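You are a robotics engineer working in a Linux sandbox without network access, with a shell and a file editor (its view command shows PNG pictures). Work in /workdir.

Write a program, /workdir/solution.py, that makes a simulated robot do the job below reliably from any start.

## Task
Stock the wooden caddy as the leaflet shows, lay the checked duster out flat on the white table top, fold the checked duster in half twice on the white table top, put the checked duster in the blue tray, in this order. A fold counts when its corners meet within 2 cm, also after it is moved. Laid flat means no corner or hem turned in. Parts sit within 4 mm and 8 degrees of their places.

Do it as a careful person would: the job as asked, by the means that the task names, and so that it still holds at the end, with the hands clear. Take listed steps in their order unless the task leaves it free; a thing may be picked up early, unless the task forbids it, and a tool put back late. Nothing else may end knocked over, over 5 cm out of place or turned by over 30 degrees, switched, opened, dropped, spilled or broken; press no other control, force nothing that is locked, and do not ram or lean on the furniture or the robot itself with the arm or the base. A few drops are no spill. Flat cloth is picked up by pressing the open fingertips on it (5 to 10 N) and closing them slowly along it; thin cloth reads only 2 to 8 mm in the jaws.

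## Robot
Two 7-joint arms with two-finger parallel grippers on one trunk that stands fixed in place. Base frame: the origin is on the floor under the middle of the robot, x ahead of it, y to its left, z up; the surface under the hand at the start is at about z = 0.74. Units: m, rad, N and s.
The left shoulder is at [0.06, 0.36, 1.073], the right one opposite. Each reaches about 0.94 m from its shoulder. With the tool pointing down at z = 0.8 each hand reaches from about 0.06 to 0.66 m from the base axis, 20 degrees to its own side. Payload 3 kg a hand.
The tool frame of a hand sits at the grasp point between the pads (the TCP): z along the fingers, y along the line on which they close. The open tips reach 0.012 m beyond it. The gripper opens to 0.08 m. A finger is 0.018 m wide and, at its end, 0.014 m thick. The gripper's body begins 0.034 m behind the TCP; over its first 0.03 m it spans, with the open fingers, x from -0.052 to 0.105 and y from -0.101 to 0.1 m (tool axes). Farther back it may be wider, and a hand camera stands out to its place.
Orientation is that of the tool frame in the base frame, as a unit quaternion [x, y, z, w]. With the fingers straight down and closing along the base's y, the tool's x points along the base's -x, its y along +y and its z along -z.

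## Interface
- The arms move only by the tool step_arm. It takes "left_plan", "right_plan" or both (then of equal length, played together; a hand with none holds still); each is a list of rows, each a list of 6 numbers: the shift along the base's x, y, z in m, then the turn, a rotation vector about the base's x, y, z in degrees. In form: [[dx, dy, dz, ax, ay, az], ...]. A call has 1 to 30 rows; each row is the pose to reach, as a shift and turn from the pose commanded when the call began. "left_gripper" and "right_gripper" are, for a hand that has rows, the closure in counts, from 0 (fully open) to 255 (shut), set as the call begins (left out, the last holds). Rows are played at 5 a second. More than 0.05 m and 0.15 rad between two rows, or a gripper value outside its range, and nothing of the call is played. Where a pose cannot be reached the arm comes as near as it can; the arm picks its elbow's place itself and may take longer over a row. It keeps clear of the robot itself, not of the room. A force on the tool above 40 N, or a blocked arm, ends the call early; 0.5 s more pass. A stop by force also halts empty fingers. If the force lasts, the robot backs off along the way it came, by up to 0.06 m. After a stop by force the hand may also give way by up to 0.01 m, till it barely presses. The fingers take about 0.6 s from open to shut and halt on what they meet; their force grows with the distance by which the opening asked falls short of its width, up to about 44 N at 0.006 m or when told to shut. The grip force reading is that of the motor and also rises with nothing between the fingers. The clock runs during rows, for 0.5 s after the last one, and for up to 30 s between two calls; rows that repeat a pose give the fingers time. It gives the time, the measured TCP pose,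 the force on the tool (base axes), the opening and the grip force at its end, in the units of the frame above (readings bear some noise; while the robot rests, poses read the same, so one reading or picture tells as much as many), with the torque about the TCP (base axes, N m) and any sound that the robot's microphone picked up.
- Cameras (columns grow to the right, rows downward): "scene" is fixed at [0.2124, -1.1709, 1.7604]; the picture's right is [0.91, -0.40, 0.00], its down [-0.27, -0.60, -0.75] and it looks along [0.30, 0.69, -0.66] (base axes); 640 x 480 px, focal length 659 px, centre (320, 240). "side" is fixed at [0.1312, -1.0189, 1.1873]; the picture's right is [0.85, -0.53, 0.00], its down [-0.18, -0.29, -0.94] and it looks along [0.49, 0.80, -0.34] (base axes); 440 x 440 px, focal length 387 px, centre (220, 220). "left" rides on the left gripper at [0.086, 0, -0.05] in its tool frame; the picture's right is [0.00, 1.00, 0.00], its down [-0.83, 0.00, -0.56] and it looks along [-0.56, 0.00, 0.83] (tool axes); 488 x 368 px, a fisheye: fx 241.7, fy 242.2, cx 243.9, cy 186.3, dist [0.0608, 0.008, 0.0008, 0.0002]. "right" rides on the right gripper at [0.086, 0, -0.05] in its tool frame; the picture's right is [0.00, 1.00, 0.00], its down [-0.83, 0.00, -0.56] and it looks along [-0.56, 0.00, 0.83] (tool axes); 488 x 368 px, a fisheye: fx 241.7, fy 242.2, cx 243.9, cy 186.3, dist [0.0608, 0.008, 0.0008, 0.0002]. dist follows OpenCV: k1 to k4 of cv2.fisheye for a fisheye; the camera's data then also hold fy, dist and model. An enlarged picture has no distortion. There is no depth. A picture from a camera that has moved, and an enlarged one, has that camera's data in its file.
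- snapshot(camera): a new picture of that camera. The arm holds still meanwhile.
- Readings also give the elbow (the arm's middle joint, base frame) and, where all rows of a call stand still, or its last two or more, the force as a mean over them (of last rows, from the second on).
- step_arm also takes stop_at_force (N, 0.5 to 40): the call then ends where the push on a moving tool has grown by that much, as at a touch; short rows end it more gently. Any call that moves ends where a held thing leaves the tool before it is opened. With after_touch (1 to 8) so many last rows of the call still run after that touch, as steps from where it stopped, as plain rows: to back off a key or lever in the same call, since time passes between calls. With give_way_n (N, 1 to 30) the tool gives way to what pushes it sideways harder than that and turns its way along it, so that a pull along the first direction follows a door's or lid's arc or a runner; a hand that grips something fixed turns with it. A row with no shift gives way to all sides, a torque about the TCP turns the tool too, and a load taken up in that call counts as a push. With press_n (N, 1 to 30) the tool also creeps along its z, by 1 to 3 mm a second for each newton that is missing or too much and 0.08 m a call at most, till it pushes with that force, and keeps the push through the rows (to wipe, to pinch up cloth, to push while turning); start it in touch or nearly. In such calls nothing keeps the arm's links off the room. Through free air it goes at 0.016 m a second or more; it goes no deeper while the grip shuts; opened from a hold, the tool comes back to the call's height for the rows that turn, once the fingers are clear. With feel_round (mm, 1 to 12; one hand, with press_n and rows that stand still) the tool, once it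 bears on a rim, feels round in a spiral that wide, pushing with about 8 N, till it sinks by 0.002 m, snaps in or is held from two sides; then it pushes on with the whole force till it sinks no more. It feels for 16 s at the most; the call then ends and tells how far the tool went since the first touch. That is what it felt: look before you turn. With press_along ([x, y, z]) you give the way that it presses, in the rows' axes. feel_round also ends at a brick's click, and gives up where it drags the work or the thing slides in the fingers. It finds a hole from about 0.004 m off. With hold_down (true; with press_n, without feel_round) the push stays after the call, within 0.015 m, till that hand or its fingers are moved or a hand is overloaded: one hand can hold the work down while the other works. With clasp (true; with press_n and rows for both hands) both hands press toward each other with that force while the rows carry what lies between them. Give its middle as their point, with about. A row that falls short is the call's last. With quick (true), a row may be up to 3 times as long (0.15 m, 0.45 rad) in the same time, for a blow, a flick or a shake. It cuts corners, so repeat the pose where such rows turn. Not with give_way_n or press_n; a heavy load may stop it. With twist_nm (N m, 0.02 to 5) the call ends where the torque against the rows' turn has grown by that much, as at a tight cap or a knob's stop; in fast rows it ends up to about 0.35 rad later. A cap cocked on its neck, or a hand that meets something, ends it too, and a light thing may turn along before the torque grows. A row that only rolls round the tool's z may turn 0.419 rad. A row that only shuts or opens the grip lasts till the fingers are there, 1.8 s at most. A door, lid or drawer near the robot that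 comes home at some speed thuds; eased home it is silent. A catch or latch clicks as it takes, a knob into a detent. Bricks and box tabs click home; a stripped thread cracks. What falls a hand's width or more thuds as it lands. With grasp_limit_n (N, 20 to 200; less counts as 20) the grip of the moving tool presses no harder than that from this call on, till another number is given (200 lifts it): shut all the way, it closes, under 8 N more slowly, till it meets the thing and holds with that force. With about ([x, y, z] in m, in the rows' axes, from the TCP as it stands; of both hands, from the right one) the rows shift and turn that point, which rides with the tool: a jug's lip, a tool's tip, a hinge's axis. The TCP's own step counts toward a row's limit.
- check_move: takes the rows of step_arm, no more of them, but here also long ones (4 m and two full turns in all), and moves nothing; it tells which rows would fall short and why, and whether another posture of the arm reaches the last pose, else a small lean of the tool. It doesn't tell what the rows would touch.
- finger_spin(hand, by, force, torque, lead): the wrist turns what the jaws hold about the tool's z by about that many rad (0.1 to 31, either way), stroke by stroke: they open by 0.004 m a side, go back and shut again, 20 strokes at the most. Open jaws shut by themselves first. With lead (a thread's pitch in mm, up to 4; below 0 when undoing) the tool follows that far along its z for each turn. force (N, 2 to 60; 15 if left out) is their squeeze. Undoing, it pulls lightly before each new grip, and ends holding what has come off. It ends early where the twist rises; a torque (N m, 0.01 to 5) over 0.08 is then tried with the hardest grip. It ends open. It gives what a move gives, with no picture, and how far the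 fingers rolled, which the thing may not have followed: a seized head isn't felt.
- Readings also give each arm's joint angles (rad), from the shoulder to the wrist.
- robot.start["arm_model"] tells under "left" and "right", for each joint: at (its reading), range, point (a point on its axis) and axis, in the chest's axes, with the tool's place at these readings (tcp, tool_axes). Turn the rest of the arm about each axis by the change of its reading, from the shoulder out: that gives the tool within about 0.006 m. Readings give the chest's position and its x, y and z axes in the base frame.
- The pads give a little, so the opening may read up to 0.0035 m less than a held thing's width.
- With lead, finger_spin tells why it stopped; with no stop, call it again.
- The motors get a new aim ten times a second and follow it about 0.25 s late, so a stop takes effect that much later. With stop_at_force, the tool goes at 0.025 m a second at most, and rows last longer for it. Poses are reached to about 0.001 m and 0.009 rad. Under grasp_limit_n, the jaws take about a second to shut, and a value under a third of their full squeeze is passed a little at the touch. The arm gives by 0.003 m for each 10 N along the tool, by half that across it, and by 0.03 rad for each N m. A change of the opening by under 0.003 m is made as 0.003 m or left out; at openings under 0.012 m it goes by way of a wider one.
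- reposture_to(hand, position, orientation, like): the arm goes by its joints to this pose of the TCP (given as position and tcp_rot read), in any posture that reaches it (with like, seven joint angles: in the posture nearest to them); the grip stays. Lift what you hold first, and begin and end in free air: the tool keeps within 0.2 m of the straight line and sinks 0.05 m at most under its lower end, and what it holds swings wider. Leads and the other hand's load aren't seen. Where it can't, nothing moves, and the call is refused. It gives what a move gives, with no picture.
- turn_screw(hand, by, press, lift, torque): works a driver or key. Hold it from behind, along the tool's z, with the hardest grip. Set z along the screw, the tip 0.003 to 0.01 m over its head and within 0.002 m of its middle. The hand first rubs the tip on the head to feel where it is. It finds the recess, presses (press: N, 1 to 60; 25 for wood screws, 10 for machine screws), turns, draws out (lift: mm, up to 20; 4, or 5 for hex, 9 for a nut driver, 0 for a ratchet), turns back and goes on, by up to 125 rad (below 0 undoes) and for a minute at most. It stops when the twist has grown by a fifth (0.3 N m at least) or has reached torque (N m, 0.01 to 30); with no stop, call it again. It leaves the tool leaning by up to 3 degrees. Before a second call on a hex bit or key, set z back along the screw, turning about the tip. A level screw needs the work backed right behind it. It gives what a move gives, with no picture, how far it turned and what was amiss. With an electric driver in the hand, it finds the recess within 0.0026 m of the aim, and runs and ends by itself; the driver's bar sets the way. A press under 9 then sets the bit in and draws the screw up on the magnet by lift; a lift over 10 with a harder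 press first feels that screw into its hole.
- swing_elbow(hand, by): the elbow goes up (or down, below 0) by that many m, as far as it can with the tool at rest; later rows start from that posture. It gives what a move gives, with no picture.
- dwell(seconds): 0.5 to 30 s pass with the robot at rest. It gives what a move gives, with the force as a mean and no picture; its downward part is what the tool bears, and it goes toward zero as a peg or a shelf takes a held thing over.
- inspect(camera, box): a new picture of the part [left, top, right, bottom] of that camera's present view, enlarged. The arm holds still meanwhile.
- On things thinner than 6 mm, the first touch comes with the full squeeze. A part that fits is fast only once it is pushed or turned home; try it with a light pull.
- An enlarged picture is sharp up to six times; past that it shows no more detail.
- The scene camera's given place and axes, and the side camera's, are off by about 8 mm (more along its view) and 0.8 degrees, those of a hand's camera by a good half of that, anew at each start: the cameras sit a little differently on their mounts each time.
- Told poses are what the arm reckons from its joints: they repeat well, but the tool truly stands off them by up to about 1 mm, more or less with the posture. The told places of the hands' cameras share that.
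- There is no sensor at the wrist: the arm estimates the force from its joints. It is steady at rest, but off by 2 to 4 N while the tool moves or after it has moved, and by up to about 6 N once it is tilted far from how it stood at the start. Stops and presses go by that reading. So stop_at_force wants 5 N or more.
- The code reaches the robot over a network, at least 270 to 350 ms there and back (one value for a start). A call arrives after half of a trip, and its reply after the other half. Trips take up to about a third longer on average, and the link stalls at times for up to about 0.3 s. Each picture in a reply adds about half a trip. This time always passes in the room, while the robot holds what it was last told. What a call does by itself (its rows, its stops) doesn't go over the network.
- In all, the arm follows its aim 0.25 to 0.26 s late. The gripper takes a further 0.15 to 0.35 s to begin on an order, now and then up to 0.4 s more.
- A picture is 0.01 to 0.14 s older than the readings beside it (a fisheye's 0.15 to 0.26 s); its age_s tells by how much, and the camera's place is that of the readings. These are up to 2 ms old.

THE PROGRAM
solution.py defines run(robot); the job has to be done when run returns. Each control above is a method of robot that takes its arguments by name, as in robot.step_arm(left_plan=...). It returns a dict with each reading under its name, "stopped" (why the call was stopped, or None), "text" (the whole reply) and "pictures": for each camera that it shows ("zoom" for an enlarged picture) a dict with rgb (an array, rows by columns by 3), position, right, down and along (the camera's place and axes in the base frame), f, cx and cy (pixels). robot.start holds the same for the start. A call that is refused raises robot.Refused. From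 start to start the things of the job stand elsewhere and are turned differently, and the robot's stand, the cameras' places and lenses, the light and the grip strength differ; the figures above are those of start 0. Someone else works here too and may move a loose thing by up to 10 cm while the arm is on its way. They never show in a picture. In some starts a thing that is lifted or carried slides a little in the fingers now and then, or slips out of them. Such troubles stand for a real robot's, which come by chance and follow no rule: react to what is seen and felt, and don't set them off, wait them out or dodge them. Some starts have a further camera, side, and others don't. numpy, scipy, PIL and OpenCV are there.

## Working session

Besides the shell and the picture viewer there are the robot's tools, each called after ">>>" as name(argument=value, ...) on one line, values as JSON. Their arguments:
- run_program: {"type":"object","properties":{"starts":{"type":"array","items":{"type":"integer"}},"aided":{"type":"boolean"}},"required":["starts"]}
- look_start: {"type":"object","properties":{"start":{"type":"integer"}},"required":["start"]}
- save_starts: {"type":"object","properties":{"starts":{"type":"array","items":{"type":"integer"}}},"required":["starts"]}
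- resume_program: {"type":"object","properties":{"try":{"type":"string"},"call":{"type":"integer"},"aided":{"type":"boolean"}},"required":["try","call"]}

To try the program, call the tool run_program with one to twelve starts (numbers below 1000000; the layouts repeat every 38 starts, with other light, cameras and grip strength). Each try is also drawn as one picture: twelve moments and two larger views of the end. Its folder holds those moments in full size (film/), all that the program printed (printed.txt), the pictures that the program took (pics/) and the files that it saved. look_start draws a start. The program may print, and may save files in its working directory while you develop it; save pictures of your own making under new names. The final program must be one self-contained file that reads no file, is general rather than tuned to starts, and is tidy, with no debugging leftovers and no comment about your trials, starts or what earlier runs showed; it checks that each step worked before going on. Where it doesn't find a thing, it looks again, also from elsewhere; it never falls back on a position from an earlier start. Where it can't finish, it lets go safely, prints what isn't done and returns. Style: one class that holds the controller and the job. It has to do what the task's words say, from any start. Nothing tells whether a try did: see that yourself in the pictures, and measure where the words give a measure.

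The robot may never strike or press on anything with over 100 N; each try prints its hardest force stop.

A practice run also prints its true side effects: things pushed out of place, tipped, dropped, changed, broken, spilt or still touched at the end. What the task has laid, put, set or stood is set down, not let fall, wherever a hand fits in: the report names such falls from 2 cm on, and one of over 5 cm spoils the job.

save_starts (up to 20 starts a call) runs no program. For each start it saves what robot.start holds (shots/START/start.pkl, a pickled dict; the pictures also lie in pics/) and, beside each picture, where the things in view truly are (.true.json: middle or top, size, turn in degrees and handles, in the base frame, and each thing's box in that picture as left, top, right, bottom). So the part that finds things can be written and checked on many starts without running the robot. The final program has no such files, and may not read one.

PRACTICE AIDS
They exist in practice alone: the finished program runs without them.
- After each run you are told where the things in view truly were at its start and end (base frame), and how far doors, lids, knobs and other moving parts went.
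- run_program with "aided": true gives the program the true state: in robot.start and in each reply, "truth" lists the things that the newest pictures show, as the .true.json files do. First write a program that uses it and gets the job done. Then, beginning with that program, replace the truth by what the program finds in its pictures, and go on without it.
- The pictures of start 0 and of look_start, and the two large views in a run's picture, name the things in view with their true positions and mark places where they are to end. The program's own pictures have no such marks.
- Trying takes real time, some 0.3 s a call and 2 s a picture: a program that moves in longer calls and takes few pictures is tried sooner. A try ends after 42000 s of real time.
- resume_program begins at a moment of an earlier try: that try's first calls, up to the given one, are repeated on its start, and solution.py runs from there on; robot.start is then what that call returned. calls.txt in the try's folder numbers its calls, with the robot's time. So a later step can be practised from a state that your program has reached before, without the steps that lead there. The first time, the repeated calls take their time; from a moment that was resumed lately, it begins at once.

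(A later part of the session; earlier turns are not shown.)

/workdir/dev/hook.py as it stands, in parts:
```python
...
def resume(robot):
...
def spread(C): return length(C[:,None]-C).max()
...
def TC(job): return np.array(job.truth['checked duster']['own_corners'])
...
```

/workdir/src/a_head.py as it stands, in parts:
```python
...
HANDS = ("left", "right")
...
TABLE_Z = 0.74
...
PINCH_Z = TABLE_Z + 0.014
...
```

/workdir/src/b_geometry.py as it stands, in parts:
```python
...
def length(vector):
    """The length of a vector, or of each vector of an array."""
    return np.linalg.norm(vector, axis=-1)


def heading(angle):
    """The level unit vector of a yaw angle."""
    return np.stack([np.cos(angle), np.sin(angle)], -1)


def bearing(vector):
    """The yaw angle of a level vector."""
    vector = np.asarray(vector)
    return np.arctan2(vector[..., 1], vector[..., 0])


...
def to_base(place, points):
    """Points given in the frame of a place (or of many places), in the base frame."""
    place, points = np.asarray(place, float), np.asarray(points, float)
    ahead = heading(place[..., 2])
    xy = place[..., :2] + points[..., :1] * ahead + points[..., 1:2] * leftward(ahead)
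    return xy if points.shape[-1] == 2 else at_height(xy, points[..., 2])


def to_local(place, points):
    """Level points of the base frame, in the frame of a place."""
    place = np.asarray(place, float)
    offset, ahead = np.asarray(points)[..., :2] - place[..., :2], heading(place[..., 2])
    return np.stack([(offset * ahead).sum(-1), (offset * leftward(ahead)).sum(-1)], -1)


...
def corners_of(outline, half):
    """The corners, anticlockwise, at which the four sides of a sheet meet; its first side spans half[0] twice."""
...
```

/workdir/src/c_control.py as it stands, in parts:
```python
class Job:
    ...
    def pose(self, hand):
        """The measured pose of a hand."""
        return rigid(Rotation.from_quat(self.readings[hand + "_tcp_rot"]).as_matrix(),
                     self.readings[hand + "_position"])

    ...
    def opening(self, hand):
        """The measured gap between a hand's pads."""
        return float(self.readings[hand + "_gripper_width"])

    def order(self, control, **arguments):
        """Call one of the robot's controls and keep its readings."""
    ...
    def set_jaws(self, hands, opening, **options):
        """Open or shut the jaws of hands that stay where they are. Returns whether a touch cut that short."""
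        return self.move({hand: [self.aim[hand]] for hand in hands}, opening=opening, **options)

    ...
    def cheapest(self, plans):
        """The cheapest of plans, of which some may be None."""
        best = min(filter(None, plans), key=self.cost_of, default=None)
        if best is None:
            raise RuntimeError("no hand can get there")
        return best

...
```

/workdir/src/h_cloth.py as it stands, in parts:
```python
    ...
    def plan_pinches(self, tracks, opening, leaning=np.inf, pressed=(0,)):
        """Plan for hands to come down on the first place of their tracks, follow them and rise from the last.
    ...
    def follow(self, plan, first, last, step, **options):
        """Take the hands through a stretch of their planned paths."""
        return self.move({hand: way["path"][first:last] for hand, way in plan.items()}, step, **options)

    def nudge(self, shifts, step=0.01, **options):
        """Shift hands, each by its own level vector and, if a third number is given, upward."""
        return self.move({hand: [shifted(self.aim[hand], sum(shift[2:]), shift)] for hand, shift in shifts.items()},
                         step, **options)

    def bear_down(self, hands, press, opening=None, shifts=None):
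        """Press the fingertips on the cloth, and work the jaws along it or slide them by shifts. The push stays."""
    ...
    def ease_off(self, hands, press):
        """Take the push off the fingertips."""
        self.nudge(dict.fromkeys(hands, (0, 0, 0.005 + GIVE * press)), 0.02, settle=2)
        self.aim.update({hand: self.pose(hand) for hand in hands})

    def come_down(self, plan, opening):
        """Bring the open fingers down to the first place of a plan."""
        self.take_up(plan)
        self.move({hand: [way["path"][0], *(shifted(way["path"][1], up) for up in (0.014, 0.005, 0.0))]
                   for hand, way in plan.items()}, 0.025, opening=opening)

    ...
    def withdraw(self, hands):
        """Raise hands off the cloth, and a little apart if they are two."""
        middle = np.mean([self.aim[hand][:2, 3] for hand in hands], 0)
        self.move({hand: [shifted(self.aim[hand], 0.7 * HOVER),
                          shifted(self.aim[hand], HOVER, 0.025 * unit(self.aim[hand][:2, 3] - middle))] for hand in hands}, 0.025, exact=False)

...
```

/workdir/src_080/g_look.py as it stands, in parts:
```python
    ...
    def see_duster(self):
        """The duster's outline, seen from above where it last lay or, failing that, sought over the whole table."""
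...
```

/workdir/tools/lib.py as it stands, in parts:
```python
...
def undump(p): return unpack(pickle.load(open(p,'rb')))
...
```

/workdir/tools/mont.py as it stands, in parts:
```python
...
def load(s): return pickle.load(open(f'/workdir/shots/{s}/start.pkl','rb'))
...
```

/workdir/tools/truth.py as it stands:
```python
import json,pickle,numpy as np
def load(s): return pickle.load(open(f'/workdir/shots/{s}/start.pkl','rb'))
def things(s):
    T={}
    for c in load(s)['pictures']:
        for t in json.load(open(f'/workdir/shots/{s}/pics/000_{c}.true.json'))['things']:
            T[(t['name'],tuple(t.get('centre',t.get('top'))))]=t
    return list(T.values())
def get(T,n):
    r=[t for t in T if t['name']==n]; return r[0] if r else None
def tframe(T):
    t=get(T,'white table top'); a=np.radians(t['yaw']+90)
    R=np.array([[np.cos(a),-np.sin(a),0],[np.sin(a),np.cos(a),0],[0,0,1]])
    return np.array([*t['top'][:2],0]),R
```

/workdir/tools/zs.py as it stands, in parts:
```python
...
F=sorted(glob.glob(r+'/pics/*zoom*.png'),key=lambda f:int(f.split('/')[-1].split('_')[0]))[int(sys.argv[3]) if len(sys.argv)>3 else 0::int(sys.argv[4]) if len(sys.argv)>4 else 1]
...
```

```bash
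cd /workdir; cat tools/states.py tools/build.sh; cat tools/seq.py; sed -n 1,40p tools/lib.py | cut -c1-200; python3 tools/states.py runs/082_start148:dust07; grep -n "DUSTER 7 " -B3 runs/082_start148/log.txt | cut -c1-200; tail -5 runs/082_start102/log.txt | cut -c1-200; tail -3 runs/082_start140/log.txt | cut -c1-200
```

```text
# usage: states.py runs/xxx[:pklname][@call] ...  -> dev/states.py
import re,base64
exec(open('/workdir/tools/lib.py').read())
S={}
for a in sys.argv[1:]:
    a,_,n=a.partition('@'); a,_,name=a.partition(':'); log=open(a+'/log.txt').read()
    d=pickle.load(open(a+'/%s.pkl'%(name or 'state'),'rb'))
    if 'call' in d: n,d=d['call'],d['state']
    if name=='stocked': n=re.findall(r'STAGE stocked (\d+)',log)[0]
    if n: log=log[:log.find('\n#%d '%(int(n)+1))]; print(a,'call',n)
    key=sum((eval((re.findall(' %s n\\d+ p(\\[.*?\\])'%h,log) or ['[0,0,0]'])[-1]) for h in 'lr'),[])
    S[tuple(key)]=d
open('/workdir/dev/states.py','w').write('STATES=%r\n'%base64.b64encode(pickle.dumps(S)))
#!/bin/bash
cd /workdir; cat src/[a-y]_*.py "$@" > solution.py; python3 -c "import ast;ast.parse(open('solution.py').read())"
# seq.py cols size run k... : top views at one scale, with the pinches that followed
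exec(open('/workdir/tools/lib.py').read())
import re,os
cols,size=int(sys.argv[1]),int(sys.argv[2]); ims=[]; R=float(os.environ.get('R',0.28))
for a in sys.argv[3:]:
    if not a.isdigit(): r='/workdir/runs/'+a; log=open(r+'/log.txt').read(); continue
    d=undump(r+'/dust%02d.pkl'%int(a)); O=d['outline']; c=(O.min(0)+O.max(0))/2; st=2*R/size
    im=topshow(sample(d['views'][-1],level_grid(c,R,st,TABLE_Z+0.003))*1.2); n=len(im)
    px=lambda p:tuple(np.int32(np.round((n-1)/2-(np.array(p)[1::-1]-c[::-1])/st)).tolist())
    if d['truth']:
        for k,p in enumerate(d['truth']['own_corners']): cv2.circle(im,px(p),3,(0,255,0) if k%2 else (0,160,255),-1)
    seg=log.split('  DUSTER %d '%int(a))[1].split('  DUSTER')[0]
    for l in [l for l in seg.split('\n') if 'press_n' in l][:1]:
        for p in re.findall(r' p(\[.*?\])',l): cv2.circle(im,px(eval(p)),6,(0,0,255),2)
    cv2.putText(im,r.split('start')[1]+'.'+a+' '+' '.join(re.findall(r'taut (\S+)',seg)+re.findall(r'  act (\S+)',seg)),(2,14),0,0.5,(255,0,255),2); ims.append(cv2.resize(im,(size,size)))
montage(ims,cols,'/workdir/view/a.png')
import sys,glob,types,pickle,time; sys.path.insert(0,'/workdir/tools')
import numpy as np, cv2
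import truth as TR
from mont import grid as montage, L
np.set_printoptions(precision=4,suppress=True,linewidth=170)
exec(''.join(open(f).read() for f in sorted(glob.glob('/workdir/src/[a-y]_*.py'))))
def job(s):
    return Job(types.SimpleNamespace(start=TR.load(s)))
def start_views(j): return [j.view_of(p,c) for c,p in j.robot.start['pictures'].items()]
def u8(im): return np.nan_to_num(im).clip(0,255).astype(np.uint8)
def topshow(im): return np.ascontiguousarray(u8(im).swapaxes(0,1)[::-1,::-1])
def unpack(x):
    if isinstance(x,dict): return {k:(v.astype(np.float32) if k in('image','whole') else unpack(v)) for k,v in x.items()}
    if isinstance(x,(list,tuple)): return [unpack(v) for v in x]
    return x
def undump(p): return unpack(pickle.load(open(p,'rb')))
class Fake:
    """kinematic stand-in for the robot"""
    class Refused(Exception): pass
    def __init__(s,n): s.start=TR.load(n); s.job=None; s.n=0
    def put(s,h,q):
        T=s.job.flange(h,q[None])[0]; return {h+'_position':T[:3,3],h+'_tcp_rot':Rotation.from_matrix(T[:3,:3]).as_quat(),h+'_joint angles':q,'stopped':None,'text':''}
    def reposture_to(s,hand,like,**k): s.n+=1; return s.put(hand,np.array(like))
    def snapshot(s,camera): return {'pictures':{camera:s.start['pictures'][camera]}}
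    def step_arm(s,**a):
        r={}
        for h in HANDS:
            if h+'_plan' in a:
                q=s.job.joints(h)[None]; T=s.job.aim[h]
                for row in a[h+'_plan']:
                    q,ok=s.job.solve(h,q,rigid(Rotation.from_rotvec(row[3:],degrees=True).as_matrix()@T[:3,:3],T[:3,3]+row[:3])[None],3)
                r.update(s.put(h,q[0]))
                if h+'_gripper' in a: r[h+'_gripper_width']=max(0.003,0.08*(1-a[h+'_gripper']/255))
        return r
def fake(n):
    r=Fake(n); r.job=Job(r); return r.job

def recal(j,S,more=()):
    for h in HANDS:
        V,c=S[h]; j.mount[h]=np.eye(4)
runs/082_start148 call 161
198-#159 380.2/576 repo  r n0 p[0.512, -0.0398, 1.1429] f[1.2, -0.6, 0.4] w0.0246 dq 0.06 
199-#160 380.2/576 snap right  
200-#161 380.2/577 insp right  
201:  DUSTER 7 [[0.461, -0.216], [0.395, 0.091], [0.394, 0.096], [0.461, -0.211]] adj [314.   5. 314.   5.] 0.748 0.51
    self.take_stock(overview)
    ~~~~~~~~~~~~~~~^^^^^^^^^^
  File "solution.py", line 1218, in take_stock
    raise RuntimeError("the tray or the caddy was not found")
RuntimeError: the tray or the caddy was not found
  File "solution.py", line 1218, in take_stock
    raise RuntimeError("the tray or the caddy was not found")
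RuntimeError: the tray or the caddy was not found
```

```bash
cd /workdir; sed -n 1,110p src/d_see.py
```

```text
    # ------------------------------------------------------------ seeing

    def view_of(self, picture, camera):
        """A white-balanced picture with its camera's data, the robot's own parts blanked out as NaN."""
        image = picture["rgb"].astype(np.float32)
        if camera not in self.gains:
            pixels = image[::4, ::4].reshape(-1, 3)
            pale = pixels[(pixels.min(1) > 0.72 * pixels.max(1)) & (pixels.max(1) < 250)]
            self.gains[camera] = 170 / np.median(pale[pale[:, 0] >= np.percentile(pale[:, 0], 35)], 0)
        told = rigid(np.transpose([picture[axis] for axis in ("right", "down", "along")]), picture["position"])
        view = {"camera": camera, "told": told, "frame": told, "tool": self.pose(camera) if camera in HANDS else None,
                "focal": np.array([picture["f"], picture.get("fy", picture["f"])]),
                "centre": np.array([picture["cx"], picture["cy"]]) - 0.5, "dist": picture.get("dist"),
                "image": image * self.gains[camera]}
        view["whole"] = view["image"].copy()
        self.remount(view)
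        rows, columns = image.shape[:2]
        lines = sight_lines(view, np.stack(np.meshgrid(np.arange(1.5, columns, 4), np.arange(1.5, rows, 4)), -1))
        hidden = np.zeros(lines.shape[:2], bool)
        for hand in HANDS:
            centres, radii = self.body(hand, self.joints(hand)[None], self.opening(hand))
            offsets, radii = centres[0] - view["frame"][:3, 3], 1.15 * radii + 0.003
            apart = length(offsets) > np.maximum(1.2 * radii, 0.06)
            widths = np.sqrt(1 - (radii[apart] / length(offsets[apart])) ** 2)
            hidden |= (lines @ unit(offsets[apart]).T > widths).any(-1)
        hidden = cv2.resize(hidden.astype(np.uint8), (columns, rows), interpolation=cv2.INTER_NEAREST)
        blank = ndimage.binary_dilation(ndimage.binary_erosion(image.max(-1) == 0, iterations=2), iterations=6)
        view["image"][(hidden > 0) | blank] = np.nan
        return view

    def remount(self, view):
        """Set a hand camera's view to where that camera is known to sit."""
        if view["tool"] is not None:
            view["frame"] = view["tool"] @ self.mount[view["camera"]] @ np.linalg.inv(view["tool"]) @ view["told"]

    def look(self, camera):
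        """A new view from a camera."""
        return self.view_of(self.order("snapshot", camera=camera)["pictures"][camera], camera)

    def enlarge(self, view, point, reach):
        """A new, enlarged view of what lies within reach of a point in a hand camera's last view."""
        half = reach * view["focal"][0] / length(point - view["frame"][:3, 3])
        box = np.clip(project(view, point) + [[-half], [half]], 0, view["image"].shape[1::-1])
        reply = self.order("inspect", camera=view["camera"], box=np.round(box).astype(int).ravel().tolist())
        return self.view_of(reply["pictures"]["zoom"], view["camera"])

    def viewpoints(self, hand, target, height, yaw=None, slant=0.3):
        """Choices of poses whose camera, height above a point, sees it from about slant off the vertical."""
        outward = bearing(target[:2] - self.arms[hand]["points"][0, :2])
        wanted = self.table[2] if yaw is None else yaw
        choices = []
        for turn, extra, tilt in grid([0, -0.4, 0.4, -0.8, 0.8], [0, 0.15, 0.3, 0.45], [0, 0.25, 0.5]):
            ahead = heading(wanted + turn)
            eye = at_height(target[:2] - height * np.tan(slant + extra) * ahead, TABLE_Z + height)
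            pose = camera_pose(eye, wanted + turn, tilt * heading(outward) + (slant + extra - 0.45) * ahead)
            choices.append((abs(turn) + 3 * extra + 3 * tilt + 30 * max(0.25 - pose[0, 3], 0), [pose]))
        return choices

    def look_at(self, target, height, hands=HANDS, margin=0.025, **how):
        """A view of a point of the table from the hand camera that gets there best, or None."""
        plans = [self.plan({hand: self.viewpoints(hand, target, height, **how)}, margin=margin) for hand in hands]
        costs = [plan[hand]["cost"] + length(target[:2] - self.arms[hand]["points"][0, :2]) if plan else np.inf
                 for hand, plan in zip(hands, plans)]
        for k in np.argsort(costs)[:np.isfinite(costs).sum()]:
            with suppress(RuntimeError):
                self.take_up(plans[k])
                return self.look(hands[k])
        return None

    @staticmethod
    def track_features(views, centre):
        """The pixels (views x features, NaN if lost) of small features of the things about a centre."""
        step, level = 0.001, TABLE_Z + 0.025
        raster = level_grid(centre, 0.26, step, level)
        pictures, valid = [], []
        for view in views:
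            grey = np.log(sample(view, raster)[..., 1] + 15)
            seen = np.isfinite(grey)
            grey = np.where(seen, grey, np.nanmean(grey))
            detail = cv2.GaussianBlur(grey, (0, 0), 1.0) - cv2.GaussianBlur(grey, (0, 0), 8.0)
            pictures.append(np.clip(128 + 110 * detail, 0, 255).astype(np.uint8))
            valid.append(ndimage.minimum_filter(seen, 25, mode="constant").astype(np.uint8))
        first = cv2.goodFeaturesToTrack(pictures[0], 250, 0.02, 8, mask=valid[0], blockSize=9)
        if first is None:
            raise RuntimeError("the camera shows nothing to take its bearings by")
        tracks = [first[:, 0]]
        for picture, seen in zip(pictures[1:], valid[1:]):
            there, found, _ = cv2.calcOpticalFlowPyrLK(pictures[0], picture, first, None, winSize=(15, 15), maxLevel=3)
            back, _, _ = cv2.calcOpticalFlowPyrLK(picture, pictures[0], there, None, winSize=(15, 15), maxLevel=3)
            good = (found[:, 0] > 0) & (length(back - first)[:, 0] < 0.3)
            good &= ndimage.map_coordinates(seen, there[:, 0, ::-1].T, order=0) > 0
            tracks.append(np.where(good[:, None], there[:, 0], np.nan))
        tracks = np.array(tracks)
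        tracks = tracks[:, np.isfinite(tracks[..., 0]).sum(0) >= 3]
        return np.array([project(view, at_height(raster[0, 0, :2] + step * track, level))
                         for view, track in zip(views, tracks)])

    def fit_mount(self, hand, views, pixels):
        """Shift and turn a hand's camera till its sight lines to each feature meet. Gives their median miss."""
        seen = np.isfinite(pixels[..., 0])

        def misses(change):
            turn = Rotation.from_rotvec(change[3:]).as_matrix()
            self.mount[hand] = rigid(turn, change[:3] + CAMERA_SEAT - turn @ CAMERA_SEAT)
            for view in views:
                self.remount(view)
            lines = np.array([sight_lines(view, np.nan_to_num(row)) for view, row in zip(views, pixels)])
            eyes = np.array([view["frame"][:3, 3] for view in views])[:, None, :, None]
            across = (np.eye(3) - lines[..., None] * lines[..., None, :]) * seen[..., None, None]
            points = np.linalg.solve(across.sum(0) + 1e-9 * np.eye(3), (across @ eyes).sum(0))
```

```bash
cd /workdir; cat > dev/g0.py <<'EOF'
def quad(job,half=(0.157,0.1035)):
    C=corners_of(job.see_duster(),np.array(half)); L=to_local(job.table,C); return np.roll(C,-np.argmin(L[:,0]-L[:,1]),0)   # near left, near right, far right, far left
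def peek(job,F,tag,hands=HANDS,box=(154,140,334,320)):
    for h in hands: job.order('inspect',camera=h,box=list(box))
    D=TC(job); X=np.c_[to_local(F,D),D[:,2]-TABLE_Z]*1000
    print('  P',tag,np.round(X).astype(int).tolist(),'max %.0f'%(1000*spread(D)),*['%s %s w%.1f'%(h[0],np.round(np.r_[to_local(F,job.pose(h)[:3,3]),job.pose(h)[2,3]-PINCH_Z]*1000),job.opening(h)*1000) for h in HANDS])
def carry_fold(job,C,d=0.031,span=0.048,ins=(0.014,0.03),press=8,lean=0.0,apex=0.85):
    # frame F: origin at the near right corner, x toward the near left corner
    L=length(C[0]-C[1]); W=length(C[1]-C[2]); F=np.array([*C[1],bearing(C[0]-C[1])]); plans=[]
    prof=np.array([(d,0.007),(d+0.005,0.02),(L/2-0.02,apex*(L/2-d)),(L-0.13,0.07),(L-0.08,0.02)])
    T=[np.c_[to_base(F,np.c_[prof[:,0],[-v]*len(prof)]),[F[2]+np.pi/2]*len(prof),PINCH_Z+prof[:,1]] for v in (ins[0],W-ins[1])]
    plan=job.cheapest([job.plan_pinches(dict(zip(HANDS,T[::w])),span) for w in (1,-1)])
    job.come_down(plan,span); peek(job,F,'down'); job.bear_down(plan,press,0.0); job.ease_off(plan,press); peek(job,F,'pinched')
    job.follow(plan,2,4,0.015); peek(job,F,'apex')
    job.follow(plan,4,6,0.015); peek(job,F,'over')
    return plan,F
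EOF
cat > dev/g1.py <<'EOF'
def run(robot):
    job=resume(robot)
    try:
        C=quad(job); plan,F=carry_fold(job,C); u=heading(F[2])
        job.nudge(dict.fromkeys(plan,(0,0,-0.01))); peek(job,F,'low')
        job.set_jaws(plan,0.024); peek(job,F,'open')
        job.nudge(dict.fromkeys(plan,(0,0,0.008))); job.nudge(dict.fromkeys(plan,0.06*u)); peek(job,F,'swept')
        job.withdraw(plan); peek(job,F,'free'); job.see_duster()
    except Exception: traceback.print_exc(file=sys.stdout)
EOF
tools/build.sh dev/hook.py dev/states.py dev/g0.py dev/g1.py; cat tools/mont.py; cat tools/zs.py
```

```text
import pickle,numpy as np,cv2,sys
from PIL import Image
def load(s): return pickle.load(open(f'/workdir/shots/{s}/start.pkl','rb'))
def grid(ims,cols,path,labels=None):
    h=max(i.shape[0] for i in ims); w=max(i.shape[1] for i in ims)
    rows=(len(ims)+cols-1)//cols
    out=np.zeros((rows*h,cols*w,3),np.uint8)
    for k,i in enumerate(ims):
        i=np.ascontiguousarray(i)
        if i.ndim==2: i=np.dstack([i]*3)
        i=i.astype(np.uint8).copy()
        if labels: cv2.putText(i,str(labels[k]),(4,16),0,0.55,(255,0,255),2)
        out[k//cols*h:k//cols*h+i.shape[0],k%cols*w:k%cols*w+i.shape[1]]=i
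    Image.fromarray(out).save(path)
def L(p): return np.array(Image.open(p).convert('RGB'))
import json
def cam(path):
    c=json.load(open(path[:-4]+'.json'))
    c={k:(np.array(v) if isinstance(v,list) else v) for k,v in c.items()}; c['rgb']=L(path); return c
# zs.py size cols [skip]: all zoom pictures of the last run
exec(open('/workdir/tools/lib.py').read())
import os
r=os.environ.get('R') or sorted(glob.glob('/workdir/runs/*'))[-1]; s=int(sys.argv[1])
F=sorted(glob.glob(r+'/pics/*zoom*.png'),key=lambda f:int(f.split('/')[-1].split('_')[0]))[int(sys.argv[3]) if len(sys.argv)>3 else 0::int(sys.argv[4]) if len(sys.argv)>4 else 1]
montage([cv2.resize(L(f),(s,s),interpolation=cv2.INTER_AREA) for f in F],int(sys.argv[2]),'/workdir/view/a.png')
```

>>> resume_program(try="082_start148", call=161, aided=true)

```text
start 148: the program ran to its end; ended at 436 s after 37 calls; force stops 0; side effects: none; picture: runs/083_start148/film.png
truly, at the start (base frame, m): wooden caddy middle [0.583, 0.498, 0.78], turned -84.0 degrees; white sleeving spool middle [0.422, 0.678, 0.762], turned 2.0 degrees; red sleeving spool middle [0.338, 0.408, 0.762], turned 130.0 degrees; yellow sleeving spool middle [0.523, 0.294, 0.762], turned 134.0 degrees; green sleeving spool middle [0.435, 0.422, 0.762], turned 30.0 degrees; blue terminal pot middle [0.426, 0.219, 0.764], turned 130.0 degrees; red terminal pot middle [0.356, 0.329, 0.764], turned -94.0 degrees; yellow terminal pot middle [0.346, 0.612, 0.764], turned -7.0 degrees; amber tape roll middle [0.302, 0.492, 0.749], turned 161.0 degrees; amber tape roll middle [0.388, 0.544, 0.749], turned -90.0 degrees; amber tape roll middle [0.619, 0.704, 0.749], turned -160.0 degrees; checked duster middle [0.631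, 0.011, 0.766], its own corners [[0.51, 0.058, 0.741], [0.594, 0.01, 0.741], [0.739, -0.057, 0.741], [0.566, -0.049, 0.743]], 21% lying open; white table top top [0.691, 0.121, 0.74], turned -77.0 degrees; tray top [0.722, -0.334, 0.744], turned -72.0 degrees
truly, at the end (base frame, m): wooden caddy middle [0.583, 0.498, 0.78], turned -84.0 degrees; white sleeving spool middle [0.422, 0.678, 0.762], turned 2.0 degrees; red sleeving spool middle [0.338, 0.408, 0.762], turned 130.0 degrees; yellow sleeving spool middle [0.523, 0.294, 0.762], turned 134.0 degrees; green sleeving spool middle [0.435, 0.422, 0.762], turned 30.0 degrees; blue terminal pot middle [0.426, 0.219, 0.764], turned 130.0 degrees; red terminal pot middle [0.356, 0.329, 0.764], turned -94.0 degrees; yellow terminal pot middle [0.346, 0.612, 0.764], turned -7.0 degrees; amber tape roll middle [0.302, 0.492, 0.749], turned 161.0 degrees; amber tape roll middle [0.388, 0.544, 0.749], turned -90.0 degrees; amber tape roll middle [0.619, 0.704, 0.749], turned -160.0 degrees; checked duster middle [0.516, 0.01, 0.745], its own corners [[0.41, 0.027, 0.747], [0.405, 0.085, 0.744], [0.406, 0.092, 0.741], [0.518, -0.112, 0.741]], 29% lying open; white table top top [0.691, 0.121, 0.74], turned -77.0 degrees; tray top [0.659, -0.437, 0.744], turned -78.0 degrees
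```

```bash
cd /workdir; grep -E "^  P|Trace|Error" runs/083*/log.txt; python3 tools/zs.py 260 6 1
```

```text
  P down [[-1, -3, 1], [313, -4, 3], [318, -4, 1], [4, -4, 1]] max 319 l [  31. -181.    7.] w47.7 r [ 31. -14.   7.] w47.6
  P pinched [[18, -3, 2], [295, -6, 3], [301, -7, 1], [-3, -12, 1]] max 304 l [  31. -182.    4.] w2.6 r [ 31. -14.   9.] w2.4
  P apex [[128, -5, 97], [294, -6, 3], [301, -7, 1], [44, -102, 1]] max 274 l [ 139. -180.  109.] w2.6 r [139. -15. 109.] w2.4
  P over [[227, -5, 8], [296, -4, 3], [302, -7, 1], [90, -96, 1]] max 231 l [ 239. -180.   20.] w2.6 r [239. -14.  20.] w2.4
  P low [[225, -5, 6], [305, -9, 4], [310, -11, 1], [94, -90, 1]] max 231 l [ 239. -181.   11.] w2.7 r [239. -14.  10.] w2.4
  P open [[214, -10, 6], [305, -12, 4], [312, -15, 1], [90, -80, 1]] max 231 l [ 239. -181.   10.] w23.6 r [239. -14.  10.] w24.4
  P swept [[247, -5, 7], [305, -12, 4], [312, -15, 1], [89, -81, 1]] max 233 l [ 299. -181.   18.] w23.7 r [300. -14.  18.] w24.4
  P free [[247, -5, 7], [305, -12, 4], [312, -15, 1], [89, -81, 1]] max 233 l [ 299. -206.   98.] w23.7 r [299.  11.  98.] w24.4
```

View /workdir/view/a.png

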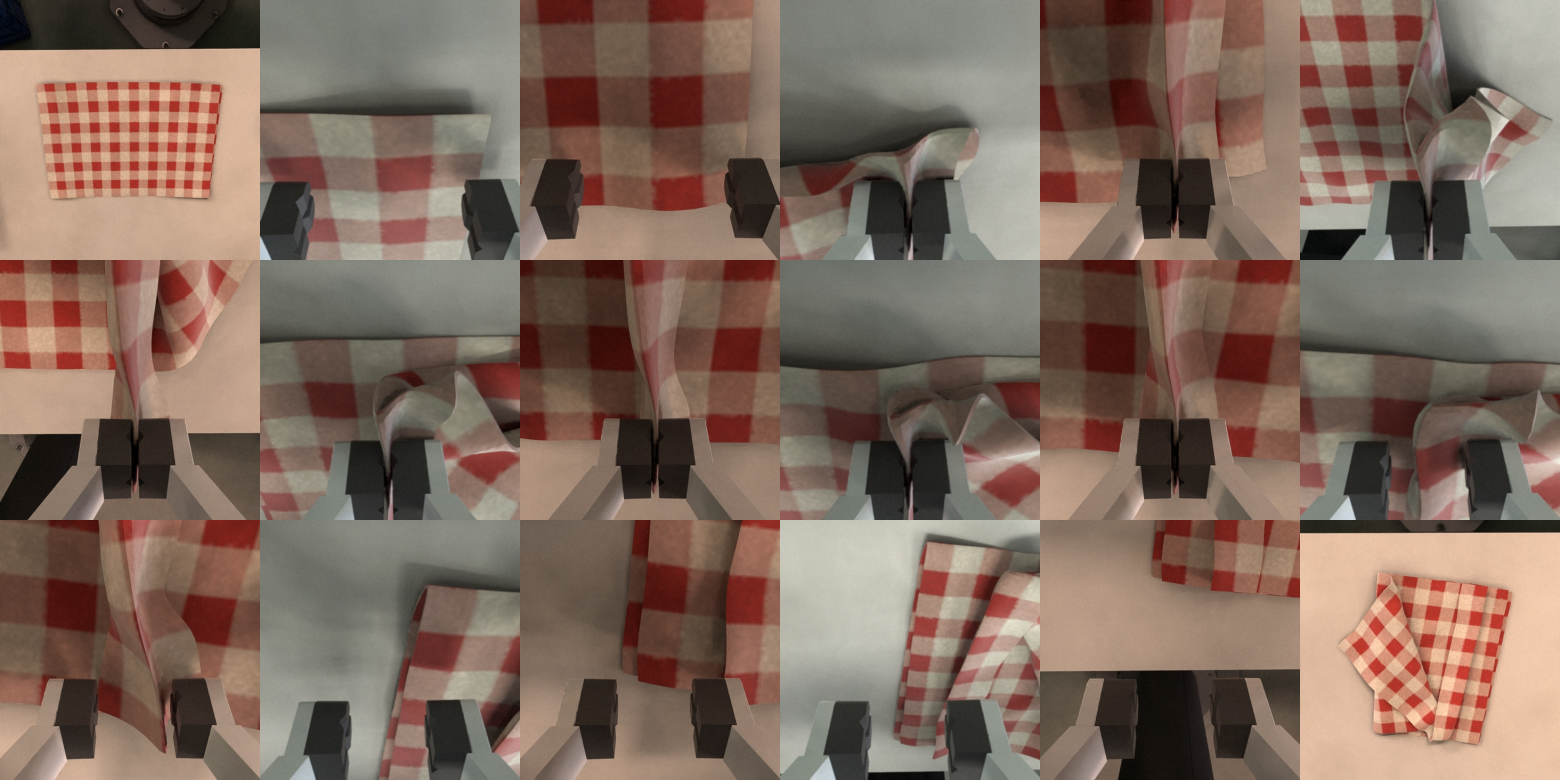

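```bash
cd /workdir; cat > tools/f2stat.py <<'EOF'
exec(open('/workdir/tools/lib.py').read())
import re
for r in sorted(sum([glob.glob(a) for a in sys.argv[1:]],[])):
    log=open(r+'/log.txt').read(); D=re.findall(r'  DUSTER (\d+) .* (\S+)\n',log)
    for (a,x),(b,y) in zip(D,D[1:]):
        seg=log.split('  DUSTER %s '%a)[1].split('  DUSTER')[0]
        if 0.46<float(x)<0.55 and 0.2<float(y)<0.32 and '  act' not in seg:
            out=[]
            d0,d=[undump(r+'/dust%02d.pkl'%int(k)) for k in (a,b)]; C0=np.array(d0['truth']['own_corners']); C=np.array(d['truth']['own_corners'])
            P=sorted([(i,(i+1)%4) for i in range(4)],key=lambda p:length(C0[p[0]]-C0[p[1]]))[:2]
            P=[sorted(p,key=lambda k:-C0[k,2]) for p in P]   # outer, inner
            P.sort(key=lambda p:C[p,2].mean())   # lower half first
            X=np.c_[to_local([*C.mean(0)[:2],d['state']['table'][2]],C),C[:,2]-TABLE_Z]*1000
            s=np.sign(to_local([*C.mean(0)[:2],d['state']['table'][2]],d['outline'].mean(0))[1]); X[:,1]*=s
            w=re.findall(r' w(\S+)',[l for l in seg.split('press_n')[2].split('\n')[1:2]][0])
            print(r[5:],b,'f1',[int(1000*length(C0[p[0]]-C0[p[1]])) for p in P],'w',w,np.round(X[[P[0][0],P[0][1],P[1][1],P[1][0]]]).astype(int).tolist(),'max %.0f'%(1000*length(C[:,None]-C).max()),'2d %.0f'%(1000*length(C[:,None,:2]-C[:,:2]).max()),'adj %.0f'%(1000*length(C-np.roll(C,1,0)).max()))
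EOF
python3 tools/f2stat.py 'runs/07[4-9]*' 'runs/08[0-2]*'
```

```text
074_start9 8 f1 [20, 18] w ['0.0028', '0.0032'] [[5, -18, 2], [-28, 24, 1], [12, -14, 1], [11, 8, 4]] max 55 2d 55 adj 53
078_start16 14 f1 [4, 28] w ['0.0035', '0.0067'] [[1, -5, 3], [3, -5, 1], [-17, -1, 6], [14, 11, 19]] max 35 2d 33 adj 35
078_start17 12 f1 [5, 9] w ['0.0038', '0.003'] [[9, 1, 1], [5, -4, 3], [-15, 3, 5], [1, 0, 7]] max 25 2d 25 adj 21
078_start19 15 f1 [4, 5] w ['0.0034', '0.0061'] [[12, -8, 1], [10, -4, 3], [-27, 14, 2], [5, -2, 5]] max 45 2d 45 adj 41
078_start20 8 f1 [7, 5] w ['0.004', '0.0058'] [[3, 1, 1], [-12, 9, 3], [5, -3, 5], [4, -7, 9]] max 23 2d 22 adj 21
080_start26 8 f1 [5, 5] w ['0.0043', '0.004'] [[7, 0, 2], [-10, 9, 1], [2, -3, 4], [0, -6, 6]] max 19 2d 19 adj 19
080_start27 11 f1 [6, 4] w ['0.0046', '0.004'] [[11, -11, 1], [8, -5, 2], [-17, 10, 1], [-3, 6, 8]] max 35 2d 35 adj 30
080_start27 19 f1 [15, 9] w ['0.0037', '0.0042'] [[13, -2, 1], [-19, 23, 1], [3, -13, 2], [4, -7, 1]] max 42 2d 42 adj 41
080_start28 8 f1 [4, 5] w ['0.0042', '0.0038'] [[12, -10, 3], [12, -9, 1], [-27, 16, 1], [3, 2, 5]] max 47 2d 47 adj 47
080_start28 21 f1 [19, 1] w ['0.0042', '0.004'] [[8, -4, 1], [-9, 6, 3], [-1, 0, 2], [2, -2, 3]] max 20 2d 20 adj 20
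080_start32 7 f1 [5, 8] w ['0.0041', '0.0041'] [[-3, 4, 1], [-4, 5, 2], [-3, -3, 3], [10, -5, 6]] max 18 2d 17 adj 17
080_start33 11 f1 [5, 10] w ['0.0043', '0.0047'] [[4, 0, 1], [-13, 8, 4], [4, -3, 5], [5, -6, 13]] max 25 2d 23 adj 20
080_start34 10 f1 [5, 5] w ['0.0051', '0.0035'] [[11, -12, 1], [7, -4, 3], [-15, 12, 1], [-3, 4, 8]] max 36 2d 36 adj 27
080_start35 8 f1 [5, 4] w ['0.005', '0.0036'] [[10, -16, 1], [-8, 2, 1], [-8, 12, 3], [7, 2, 6]] max 34 2d 34 adj 26
080_start35 17 f1 [12, 3] w ['0.0045', '0.0046'] [[3, 3, 1], [-15, 7, 1], [5, -4, 4], [7, -6, 5]] max 26 2d 25 adj 23
081_start38 26 f1 [3, 14] w ['0.0046', '0.0034'] [[7, -8, 1], [7, -3, 3], [0, -4, 5], [-14, 16, 4]] max 32 2d 32 adj 29
081_start40 17 f1 [12, 1] w ['0.0038', '0.0056'] [[14, 1, 1], [-12, 7, 2], [-2, -4, 3], [0, -5, 5]] max 27 2d 27 adj 27
081_start43 33 f1 [46, 8] w ['0.0041', '0.0039'] [[-16, 8, 1], [26, -22, 2], [-5, 1, 2], [-5, 13, 5]] max 52 2d 52 adj 52
081_start44 26 f1 [62, 5] w ['0.0033', '0.0043'] [[22, -41, 4], [-24, 35, 1], [8, 2, 10], [-5, 3, 1]] max 89 2d 89 adj 89
081_start45 18 f1 [3, 11] w ['0.0036', '0.0029'] [[17, -7, 1], [17, -5, 3], [-26, 10, 1], [-8, 2, 3]] max 46 2d 46 adj 46
081_start47 17 f1 [7, 41] w ['0.0031', '0.0047'] [[27, -72, 2], [-38, 75, 1], [44, -84, 2], [-33, 82, 2]] max 183 2d 183 adj 183
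082_start103 8 f1 [19, 7] w ['0.004', '0.004'] [[10, 0, 1], [-8, 11, 1], [-2, -6, 1], [0, -6, 3]] max 21 2d 21 adj 21
082_start110 7 f1 [8, 6] w ['0.0149', '0.017'] [[12, 2, 1], [-8, 9, 1], [-8, 1, 4], [4, -11, 6]] max 24 2d 23 adj 20
082_start110 27 f1 [4, 6] w ['0.004', '0.004'] [[14, -5, 1], [-6, 5, 1], [-13, 8, 2], [5, -9, 6]] max 30 2d 30 adj 25
082_start110 38 f1 [8, 10] w ['0.0028', '0.0037'] [[14, -3, 1], [-4, 2, 2], [-8, 3, 4], [-3, -2, 14]] max 23 2d 23 adj 22
082_start141 18 f1 [5, 5] w ['0.0053', '0.0043'] [[-3, 2, 5], [-19, 9, 2], [10, -4, 5], [11, -6, 4]] max 33 2d 33 adj 32
082_start141 30 f1 [2, 4] w ['0.0032', '0.013'] [[13, -5, 3], [10, -4, 5], [-22, 9, 5], [-1, 0, 6]] max 38 2d 38 adj 35
082_start141 40 f1 [7, 5] w ['0.005', '0.005'] [[6, 0, 1], [-12, 9, 4], [3, -4, 1], [3, -5, 8]] max 21 2d 21 adj 21
082_start148 8 f1 [5, 5] w ['0.0038'] [[-3, 7, 1], [14, 10, 1], [-12, -14, 1], [0, -2, 4]] max 35 2d 35 adj 22
082_start148 22 f1 [6, 21] w ['0.0149', '0.0155'] [[3, -7, 1], [-4, -1, 1], [-8, 4, 9], [9, 4, 23]] max 26 2d 16 adj 25
082_start150 10 f1 [2, 3] w ['0.003'] [[10, 51, 1], [-11, 0, 1], [-14, -14, 1], [15, -36, 4]] max 87 2d 87 adj 87
```

```bash
cd /workdir; grep -h "TENT" runs/07[5-9]*/log.txt | cut -c1-150 | tail -22; cat dev/f6.py | cut -c1-260; grep -h -E "^  (TRY|PINCH|TR)" runs/081*/log.txt | cut -c1-140 | head -70
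```

```text
  TENT s60 p10 off0 len [392. 314. 403. 315.] pinch [-19.   2.] tent [-20.   7.] [0.0026, 0.0033]
  TENT s60 p10 off28 len [412. 312. 407. 303.] pinch [-8. -2.] tent [-5. -6.] [0.0037, 0.0033]
  TENT s40 p14 off-12 len [410. 312. 406. 313.] pinch [-5.  6.] tent [7. 8.] [0.003, 0.003]
  TENT s40 p14 off12 len [411. 312. 407. 313.] pinch [-6.  4.] tent [-5. -7.] [0.0026, 0.0022]
  TENT s78 p14 off-30 len [411. 311. 407. 314.] pinch [-6. -0.] tent [2. 3.] [0.003, 0.0026]
  TENT s72 p16 start [w313 m4 l0] [w314 m-1 l0] tent [w222 m14 l4] [w213 m4 l4] [0.0048, 0.0037] l near
  TENT s72 p10 start [w315 m3 l-4] [w311 m-4 l-5] tent [w217 m11 l-1] [w212 m2 l0] [0.0037, 0.0041] l near
  TENT s50 p18 start [w315 m4 l-4] [w312 m-2 l-4] tent [w255 m6 l11] [w251 m-1 l8] [0.003, 0.0026] l near
  TENT s40 p18 start [w312 m-2 l-13] [w309 m0 l-10] tent [w243 m1 l-5] [w239 m4 l0] [0.0041, 0.003] l near
  TENT s40 p10 start [w314 m0 l-13] [w309 m0 l-8] tent [w243 m1 l-5] [w238 m4 l-2] [0.0037, 0.0033] l near
  TENT s40 p25 n1 i15 start [(-157, 158), (-156, 157)] pinch T 15,18 B 14,18 [0.0031, 0.0048]
  TENT s48 p5 n1 i15 start [(-154, 156), (-154, 154)] pinch T 15,14 B 13,15 [0.0034, 0.0037]
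  TENT s48 p12 n5 i15 start [(-155, 159), (-158, 156)] pinch T 16,16 B 17,16 [0.0037, 0.0037]
  TENT s80 p6 n1 i15 start [(-155, 157), (-157, 154)] pinch T 33,29 B 32,29 [0.0051, 0.0041]
  TENT s80 p12 n1 i15 start [(-155, 157), (-157, 155)] pinch T 32,30 B 31,30 [0.0051, 0.0044]
  TENT s80 p25 n1 i15 start [(-155, 158), (-156, 156)] pinch T 32,29 B 32,29 [0.0054, 0.0044]
  TENT s80 p12 n8 i15 start [(-155, 158), (-157, 155)] pinch T 31,29 B 31,28 [0.0065, 0.0041]
  TENT s48 p25 n1 i15 start [(-155, 157), (-157, 155)] pinch T 28,13 B 24,14 [0.0071, 0.0037]
  TENT s48 p12 n1 i6 start [(-151, 155), (-157, 152)] pinch T 17,16 B 17,15 [0.0027, 0.0048]
  TENT s48 p12 n1 i28 start [(-150, 155), (-155, 153)] pinch T 12,16 B 13,15 [0.0031, 0.0044]
  TENT s40 p12 n1 i15 start [(-152, 157), (-156, 154)] pinch T 15,14 B 14,17 [0.0037, 0.0037]
  TENT s80 p12 n1 i6 start [(-152, 157), (-156, 152)] pinch T 29,32 B 29,30 [0.0037, 0.0041]
class Enough(BaseException): pass
def errs(job,tag): return np.array([eval(w) for w in job.line.split('| %s '%tag)[1].split()[:2]])
def peek(job,plan,reach,tag):
    job.nridge=getattr(job,'nridge',0)+1; V={h:job.look(h) for h in HANDS}
    dump('ridge%02d'%job.nridge,dict(views={h:{k:v for k,v in w.items() if k!='image'} for h,w in V.items()},reach=reach,line=job.line,truth=TC(job),tag=tag,span=job.span,dust=job.ndust))
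    print('  RIDGE',job.nridge,tag,job.line)
def trial(job,span,press,steps):
    C=corners_of(job.see_duster(),np.array([0.157,0.1035])); plan,_=job.plan_fold(C,DUSTER_HALF/2,span,(0.015,0.034),None)
    job.span,job.press=span,press; job.note_fold('start',plan); job.come_down(plan,span)
    push={"press_n": press, "press_along": [0, 0, -1]}; job.nudge(dict.fromkeys(plan, (0, 0)), settle=4, **push)
    for o in np.linspace(span,0,steps+1)[1:]:
        job.set_jaws(plan,o,grasp_limit_n=200,**push)
        if o: job.note_fold('c',plan)
    job.ease_off(plan,press); job.note_fold('pinch',plan); peek(job,plan,0.157-span/2,'T%d'%steps); job.unpinch(plan,span,press)
def run(robot):
    job=setup(robot); job.rounds=14; job.press=8; job.line=''
    def holds_middle(plan,reach,attempt):
        peek(job,plan,reach,'F'); e=errs(job,'p')
        return max(map(job.opening,HANDS))<0.0015+0.055*job.span and (np.abs(e).max()<8+attempt if reach>0.15 else np.abs(e.mean(0)).max()<6+attempt)
    job.holds_middle=holds_middle
    try:
        job.stock_caddy(); print('STAGE stocked',job.ncall); dump('stocked',state(job))
        job.duster, job.heap = job.duster if job.heap else job.work_spot(), []
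        job.see_tray(); home=job.home=job.tray; job.drag_tray(job.on_table([-0.15], [-0.54], [0.0])[0])
        job.fold(job.lay_flat(), DUSTER_HALF[::-1] / [1, 2], FOLD_SPAN, (0.02, 0.02))
        for a in ((0.08,8,1),(0.08,20,1),(0.08,12,4),(0.048,12,1),(0.08,20,1),(0.072,12,1),(0.08,4,1)):
            try: trial(job,*a)
            except RuntimeError as e: print('Trouble',e); job.put_down()
        job.press=14
        C=job.fold(corners_of(job.see_duster(),np.array([0.157,0.1035])), DUSTER_HALF / 2, FULL_OPEN, (0.015, 0.034), job.work_spot(0.12, 0.15))
        job.stow(C,home); print('STAGE stowed',spread(TC(job))); job.drag_tray(home); job.see_folded(DUSTER_HALF/2); print('STAGE home',spread(TC(job)))
    except Exception: traceback.print_exc(file=sys.stdout)
    dump('state',state(job))
  TRUTH [([0.544, 0.12, 0.762], 0)]
  TRUTH [([0.601, 0.496, 0.762], 0)]
  TRUTH [([0.592, 0.447, 0.749], 0), ([0.7, 0.629, 0.749], 0), ([0.559, 0.646, 0.749], 0)]
```

```bash
cd /workdir; grep -E "^  FOLD s(80|7)" runs/07[4-9]*/log.txt runs/08[0-2]*/log.txt | sed 's/runs\///; s/\/log.txt//' | cut -c1-170
```

```text
074_start9:  FOLD s70 p16 | s 8,-1 -7,2 | p 20,-8 -3,0 w3,3 | h 34,-14 1,-2 | l 38,-16 6,3 | e 34,-16 5,3 max 55
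078_start16:  FOLD s72 p12 | s -22,-13 5,-1 | p -19,-19 11,-10 w4,7 | h -13,-16 13,-1 | l -14,-13 17,-1 | e -19,-15 13,-3 max 35
078_start17:  FOLD s72 p12 | s -6,3 6,0 | p 0,-3 18,-8 w4,3 | h -2,-1 13,-4 | l 5,0 19,-7 | e 3,0 15,-7 max 24
078_start19:  FOLD s72 p12 | s 6,0 -2,-2 | p 18,-7 0,-4 w3,6 | h 30,-17 2,-1 | l 36,-15 6,-3 | e 32,-17 4,-5 max 44
078_start20:  FOLD s72 p12 | s -7,0 1,0 | p -13,4 -1,3 w4,6 | h -18,8 -4,12 | l -11,17 3,14 | e -15,12 -4,7 max 22
080_start26:  FOLD s80 p8 | s -7,5 3,3 | p -9,8 2,6 w4,4 | h -13,12 -1,11 | l -11,12 6,7 | e -11,12 3,6 max 19
080_start27:  FOLD s80 p8 | s 0,0 4,0 | p 5,17 19,20 w5,4 | h 2,10 17,8 | l 12,18 25,16 | e 7,17 22,15 max 35
080_start27:  FOLD s80 p8 | s 8,0 -9,-12 | p 3,-12 -7,-21 w4,4 | h 9,-9 -24,-33 | l 10,-12 -23,-29 | e 8,-11 -20,-30 max 42
080_start28:  FOLD s80 p8 | s 2,2 -6,2 | p 12,-13 2,-12 w4,4 | h 28,-26 -1,-9 | l 38,-28 9,-13 | e 34,-26 5,-10 max 47
080_start28:  FOLD s80 p8 | s 5,9 -7,1 | p 1,13 -12,6 w4,4 | h 2,9 -13,9 | l 6,-1 -7,6 | e 4,-1 -5,6 max 20
080_start32:  FOLD s80 p8 | s -9,3 3,4 | p -24,-1 -1,3 w4,4 | h -14,-3 0,-4 | l -14,-8 0,-8 | e -13,-8 0,-8 max 17
080_start33:  FOLD s80 p8 | s -8,4 0,3 | p -13,8 -5,8 w4,5 | h -20,10 -4,9 | l -15,9 1,4 | e -15,10 -7,5 max 24
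080_start34:  FOLD s80 p8 | s 0,4 7,4 | p 5,13 17,13 w5,4 | h 3,11 17,7 | l 12,16 21,17 | e 8,16 19,16 max 35
080_start35:  FOLD s80 p8 | s -3,1 3,2 | p 1,16 7,16 w5,4 | h 0,11 6,4 | l 5,11 1,6 | e 0,18 -1,10 max 34
080_start35:  FOLD s80 p8 | s 8,0 -6,-3 | p 1,-6 -14,-11 w4,5 | h -2,-10 -16,-10 | l 1,-14 -15,-12 | e -4,-8 -18,-10 max 25
081_start38:  FOLD s80 p14 | s -5,-1 5,-12 | p 0,-4 11,-15 w5,3 | h 1,-7 10,-19 | l 5,-4 21,-19 | e 3,-4 18,-19 max 32
081_start40:  FOLD s80 p14 | s -2,-1 8,-4 | p -12,7 0,3 w4,6 | h -9,8 4,3 | l -10,10 12,6 | e -9,11 9,5 max 27
081_start43:  FOLD s80 p14 | s 29,33 -6,-7 | p 32,38 -10,-3 w4,4 | h 24,32 -14,-10 | l 30,33 -10,-6 | e 24,34 -9,-7 max 51
081_start44:  FOLD s80 p14 | s 6,-17 -29,32 | p 40,-32 -32,36 w3,4 | h 38,-31 -41,21 | l 37,-28 -32,45 | e 32,-32 -23,44 max 89
081_start45:  FOLD s80 p14 | s 3,0 -10,5 | p 13,-2 0,3 w4,3 | h 18,-6 2,1 | l 43,-15 25,-9 | e 37,-14 20,-8 max 46
081_start47:  FOLD s80 p14 | s 0,-6 -23,16 | p 7,-15 -16,11 w3,5 | h -2,0 -15,17 | l -7,-6 -15,11 | e -5,-6 -13,12 max 182
082_start103:  FOLD s80 p8 | s 0,-4 -22,-16 | p 0,0 -18,-12 w4,4 | h -2,-7 -16,-16 | l 8,-7 -7,-15 | e 6,-6 -5,-16 max 21
082_start110:  FOLD s80 p8 | s -1,-7 -13,-10 | p 0,-15 -7,-18 w3,4 | h 4,-9 0,-6 | l 6,-13 0,-8 | e 3,-13 0,-8 max 23
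082_start110:  FOLD s80 p8 | s 0,-1 -5,-2 | p -1,-2 -5,-4 w4,4 | h -4,-11 -2,0 | l 10,-9 6,0 | e 4,-4 4,3 max 29
082_start110:  FOLD s80 p8 | s -2,1 0,0 | p 17,4 9,3 w3,4 | h 2,-7 0,3 | l 13,0 2,0 | e 7,0 2,0 max 23
082_start141:  FOLD s80 p8 | s 5,3 14,3 | p 6,15 20,15 w5,4 | h 5,4 22,2 | l 9,6 27,12 | e 10,7 26,12 max 33
082_start141:  FOLD s80 p8 | s 9,2 3,0 | p 12,6 4,2 w3,13 | h 26,15 4,1 | l 31,13 13,4 | e 27,13 10,4 max 37
082_start141:  FOLD s80 p8 | s 7,0 2,-2 | p 0,-5 -6,-9 w5,5 | h -2,-9 -17,-18 | l 2,-5 -14,-14 | e -1,-5 -11,-13 max 21
082_start148:  FOLD s80 p8 | s -13,4 7,5 | p -20,13 -2,13 w6,4 | h -11,10 0,9 | l -9,10 0,5 | e -16,11 -1,4 max 26
```

```bash
cd /workdir; cat tools/chain.py; python3 - <<'EOF'
exec(open('/workdir/tools/lib.py').read())
import inspect
print(inspect.getsource(TR))
EOF
```

```text
exec(open('/workdir/tools/lib.py').read())
import io,contextlib,re
stripe_border=lambda v,s,w:s
def sheet(c,yaw,half): return evenly(hull_line(to_base([*c,yaw],rectangle(half))),0.002)
for s in map(int,sys.argv[1:]):
    j=truth_job(s); j.loose=[]; j.seated=list(STOCK); home=j.tray; j.tray=j.on_table([-0.15],[-0.54],[0.0])[0]; msg=''
    for k in (0,1):
        out=io.StringIO(); msg+=' ||'
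        try:
            with contextlib.redirect_stdout(out):
                H=DUSTER_HALF[::-1] if k==0 else DUSTER_HALF
                grip=j.ridge_grip(np.array([0,H[1]-INSET]),np.array([0,INSET-H[1]]))[1]; grip={h:-p for h,p in grip.items()}
                ends,costs=j.lay_ends(grip,2*H[0]-0.05,2*H[1],'out',j.work_spot()); e=ends[costs.argmin()]; msg+=' out %.1f'%costs.min()
                al=to_local(j.table,e)[1]; d=H[0]-0.04
                msg+=' sl' if j.plan_slide(sheet(to_base(j.table,[d-0.005-TABLE_HALF[0],al]),j.table[2],(d,H[1]))) else ' NOSLIDE'
                C=corners_of(sheet(to_base(j.table,[H[0]+EDGE_GAP-TABLE_HALF[0],al]),j.table[2],H),DUSTER_HALF)
                for half,span,ins,goal in ((DUSTER_HALF[::-1]/[1,2],FOLD_SPAN,(0.02,0.02),None),(DUSTER_HALF/2,FULL_OPEN,(0.015,0.034),j.work_spot(0.12,0.3))):
                    plan,end=j.plan_fold(C,half,span,ins,goal); j.duster=to_base(end,[-half[1],0.0]); C=corners_of(sheet(j.duster,end[2],half[::-1]),half)
                    w=out.getvalue().split('\n')[-2].split(); msg+=' f %s/%s %s'%(w[1],w[-1],j.duster.round(2))
                if k==0:
                    def drag(p): raise KeyError('home' if p is home else p[:2].round(2))
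                    j.drag_tray=drag; j.stow(C,home)
        except KeyError as e: msg+=' stow %s'%e.args[0]
        except RuntimeError as e: msg+=' FAIL '+str(e)[-18:]
    print(s,msg,flush=True)
import json,pickle,numpy as np
def load(s): return pickle.load(open(f'/workdir/shots/{s}/start.pkl','rb'))
def things(s):
    T={}
    for c in load(s)['pictures']:
        for t in json.load(open(f'/workdir/shots/{s}/pics/000_{c}.true.json'))['things']:
            T[(t['name'],tuple(t.get('centre',t.get('top'))))]=t
    return list(T.values())
def get(T,n):
    r=[t for t in T if t['name']==n]; return r[0] if r else None
def tframe(T):
    t=get(T,'white table top'); a=np.radians(t['yaw']+90)
    R=np.array([[np.cos(a),-np.sin(a),0],[np.sin(a),np.cos(a),0],[0,0,1]])
    return np.array([*t['top'][:2],0]),R
```

```bash
cd /workdir; python3 - <<'EOF'
exec(open('/workdir/tools/lib.py').read())
ims=[TR.load(s)['pictures']['scene']['rgb'] for s in (23,10)]+[TR.load(0)['pictures']['side']['rgb']]
montage([ims[0][60:480,0:560],ims[1][60:480,0:560],ims[2][20:440]],3,'view/a.png')
EOF
```

```text
(no output)
```

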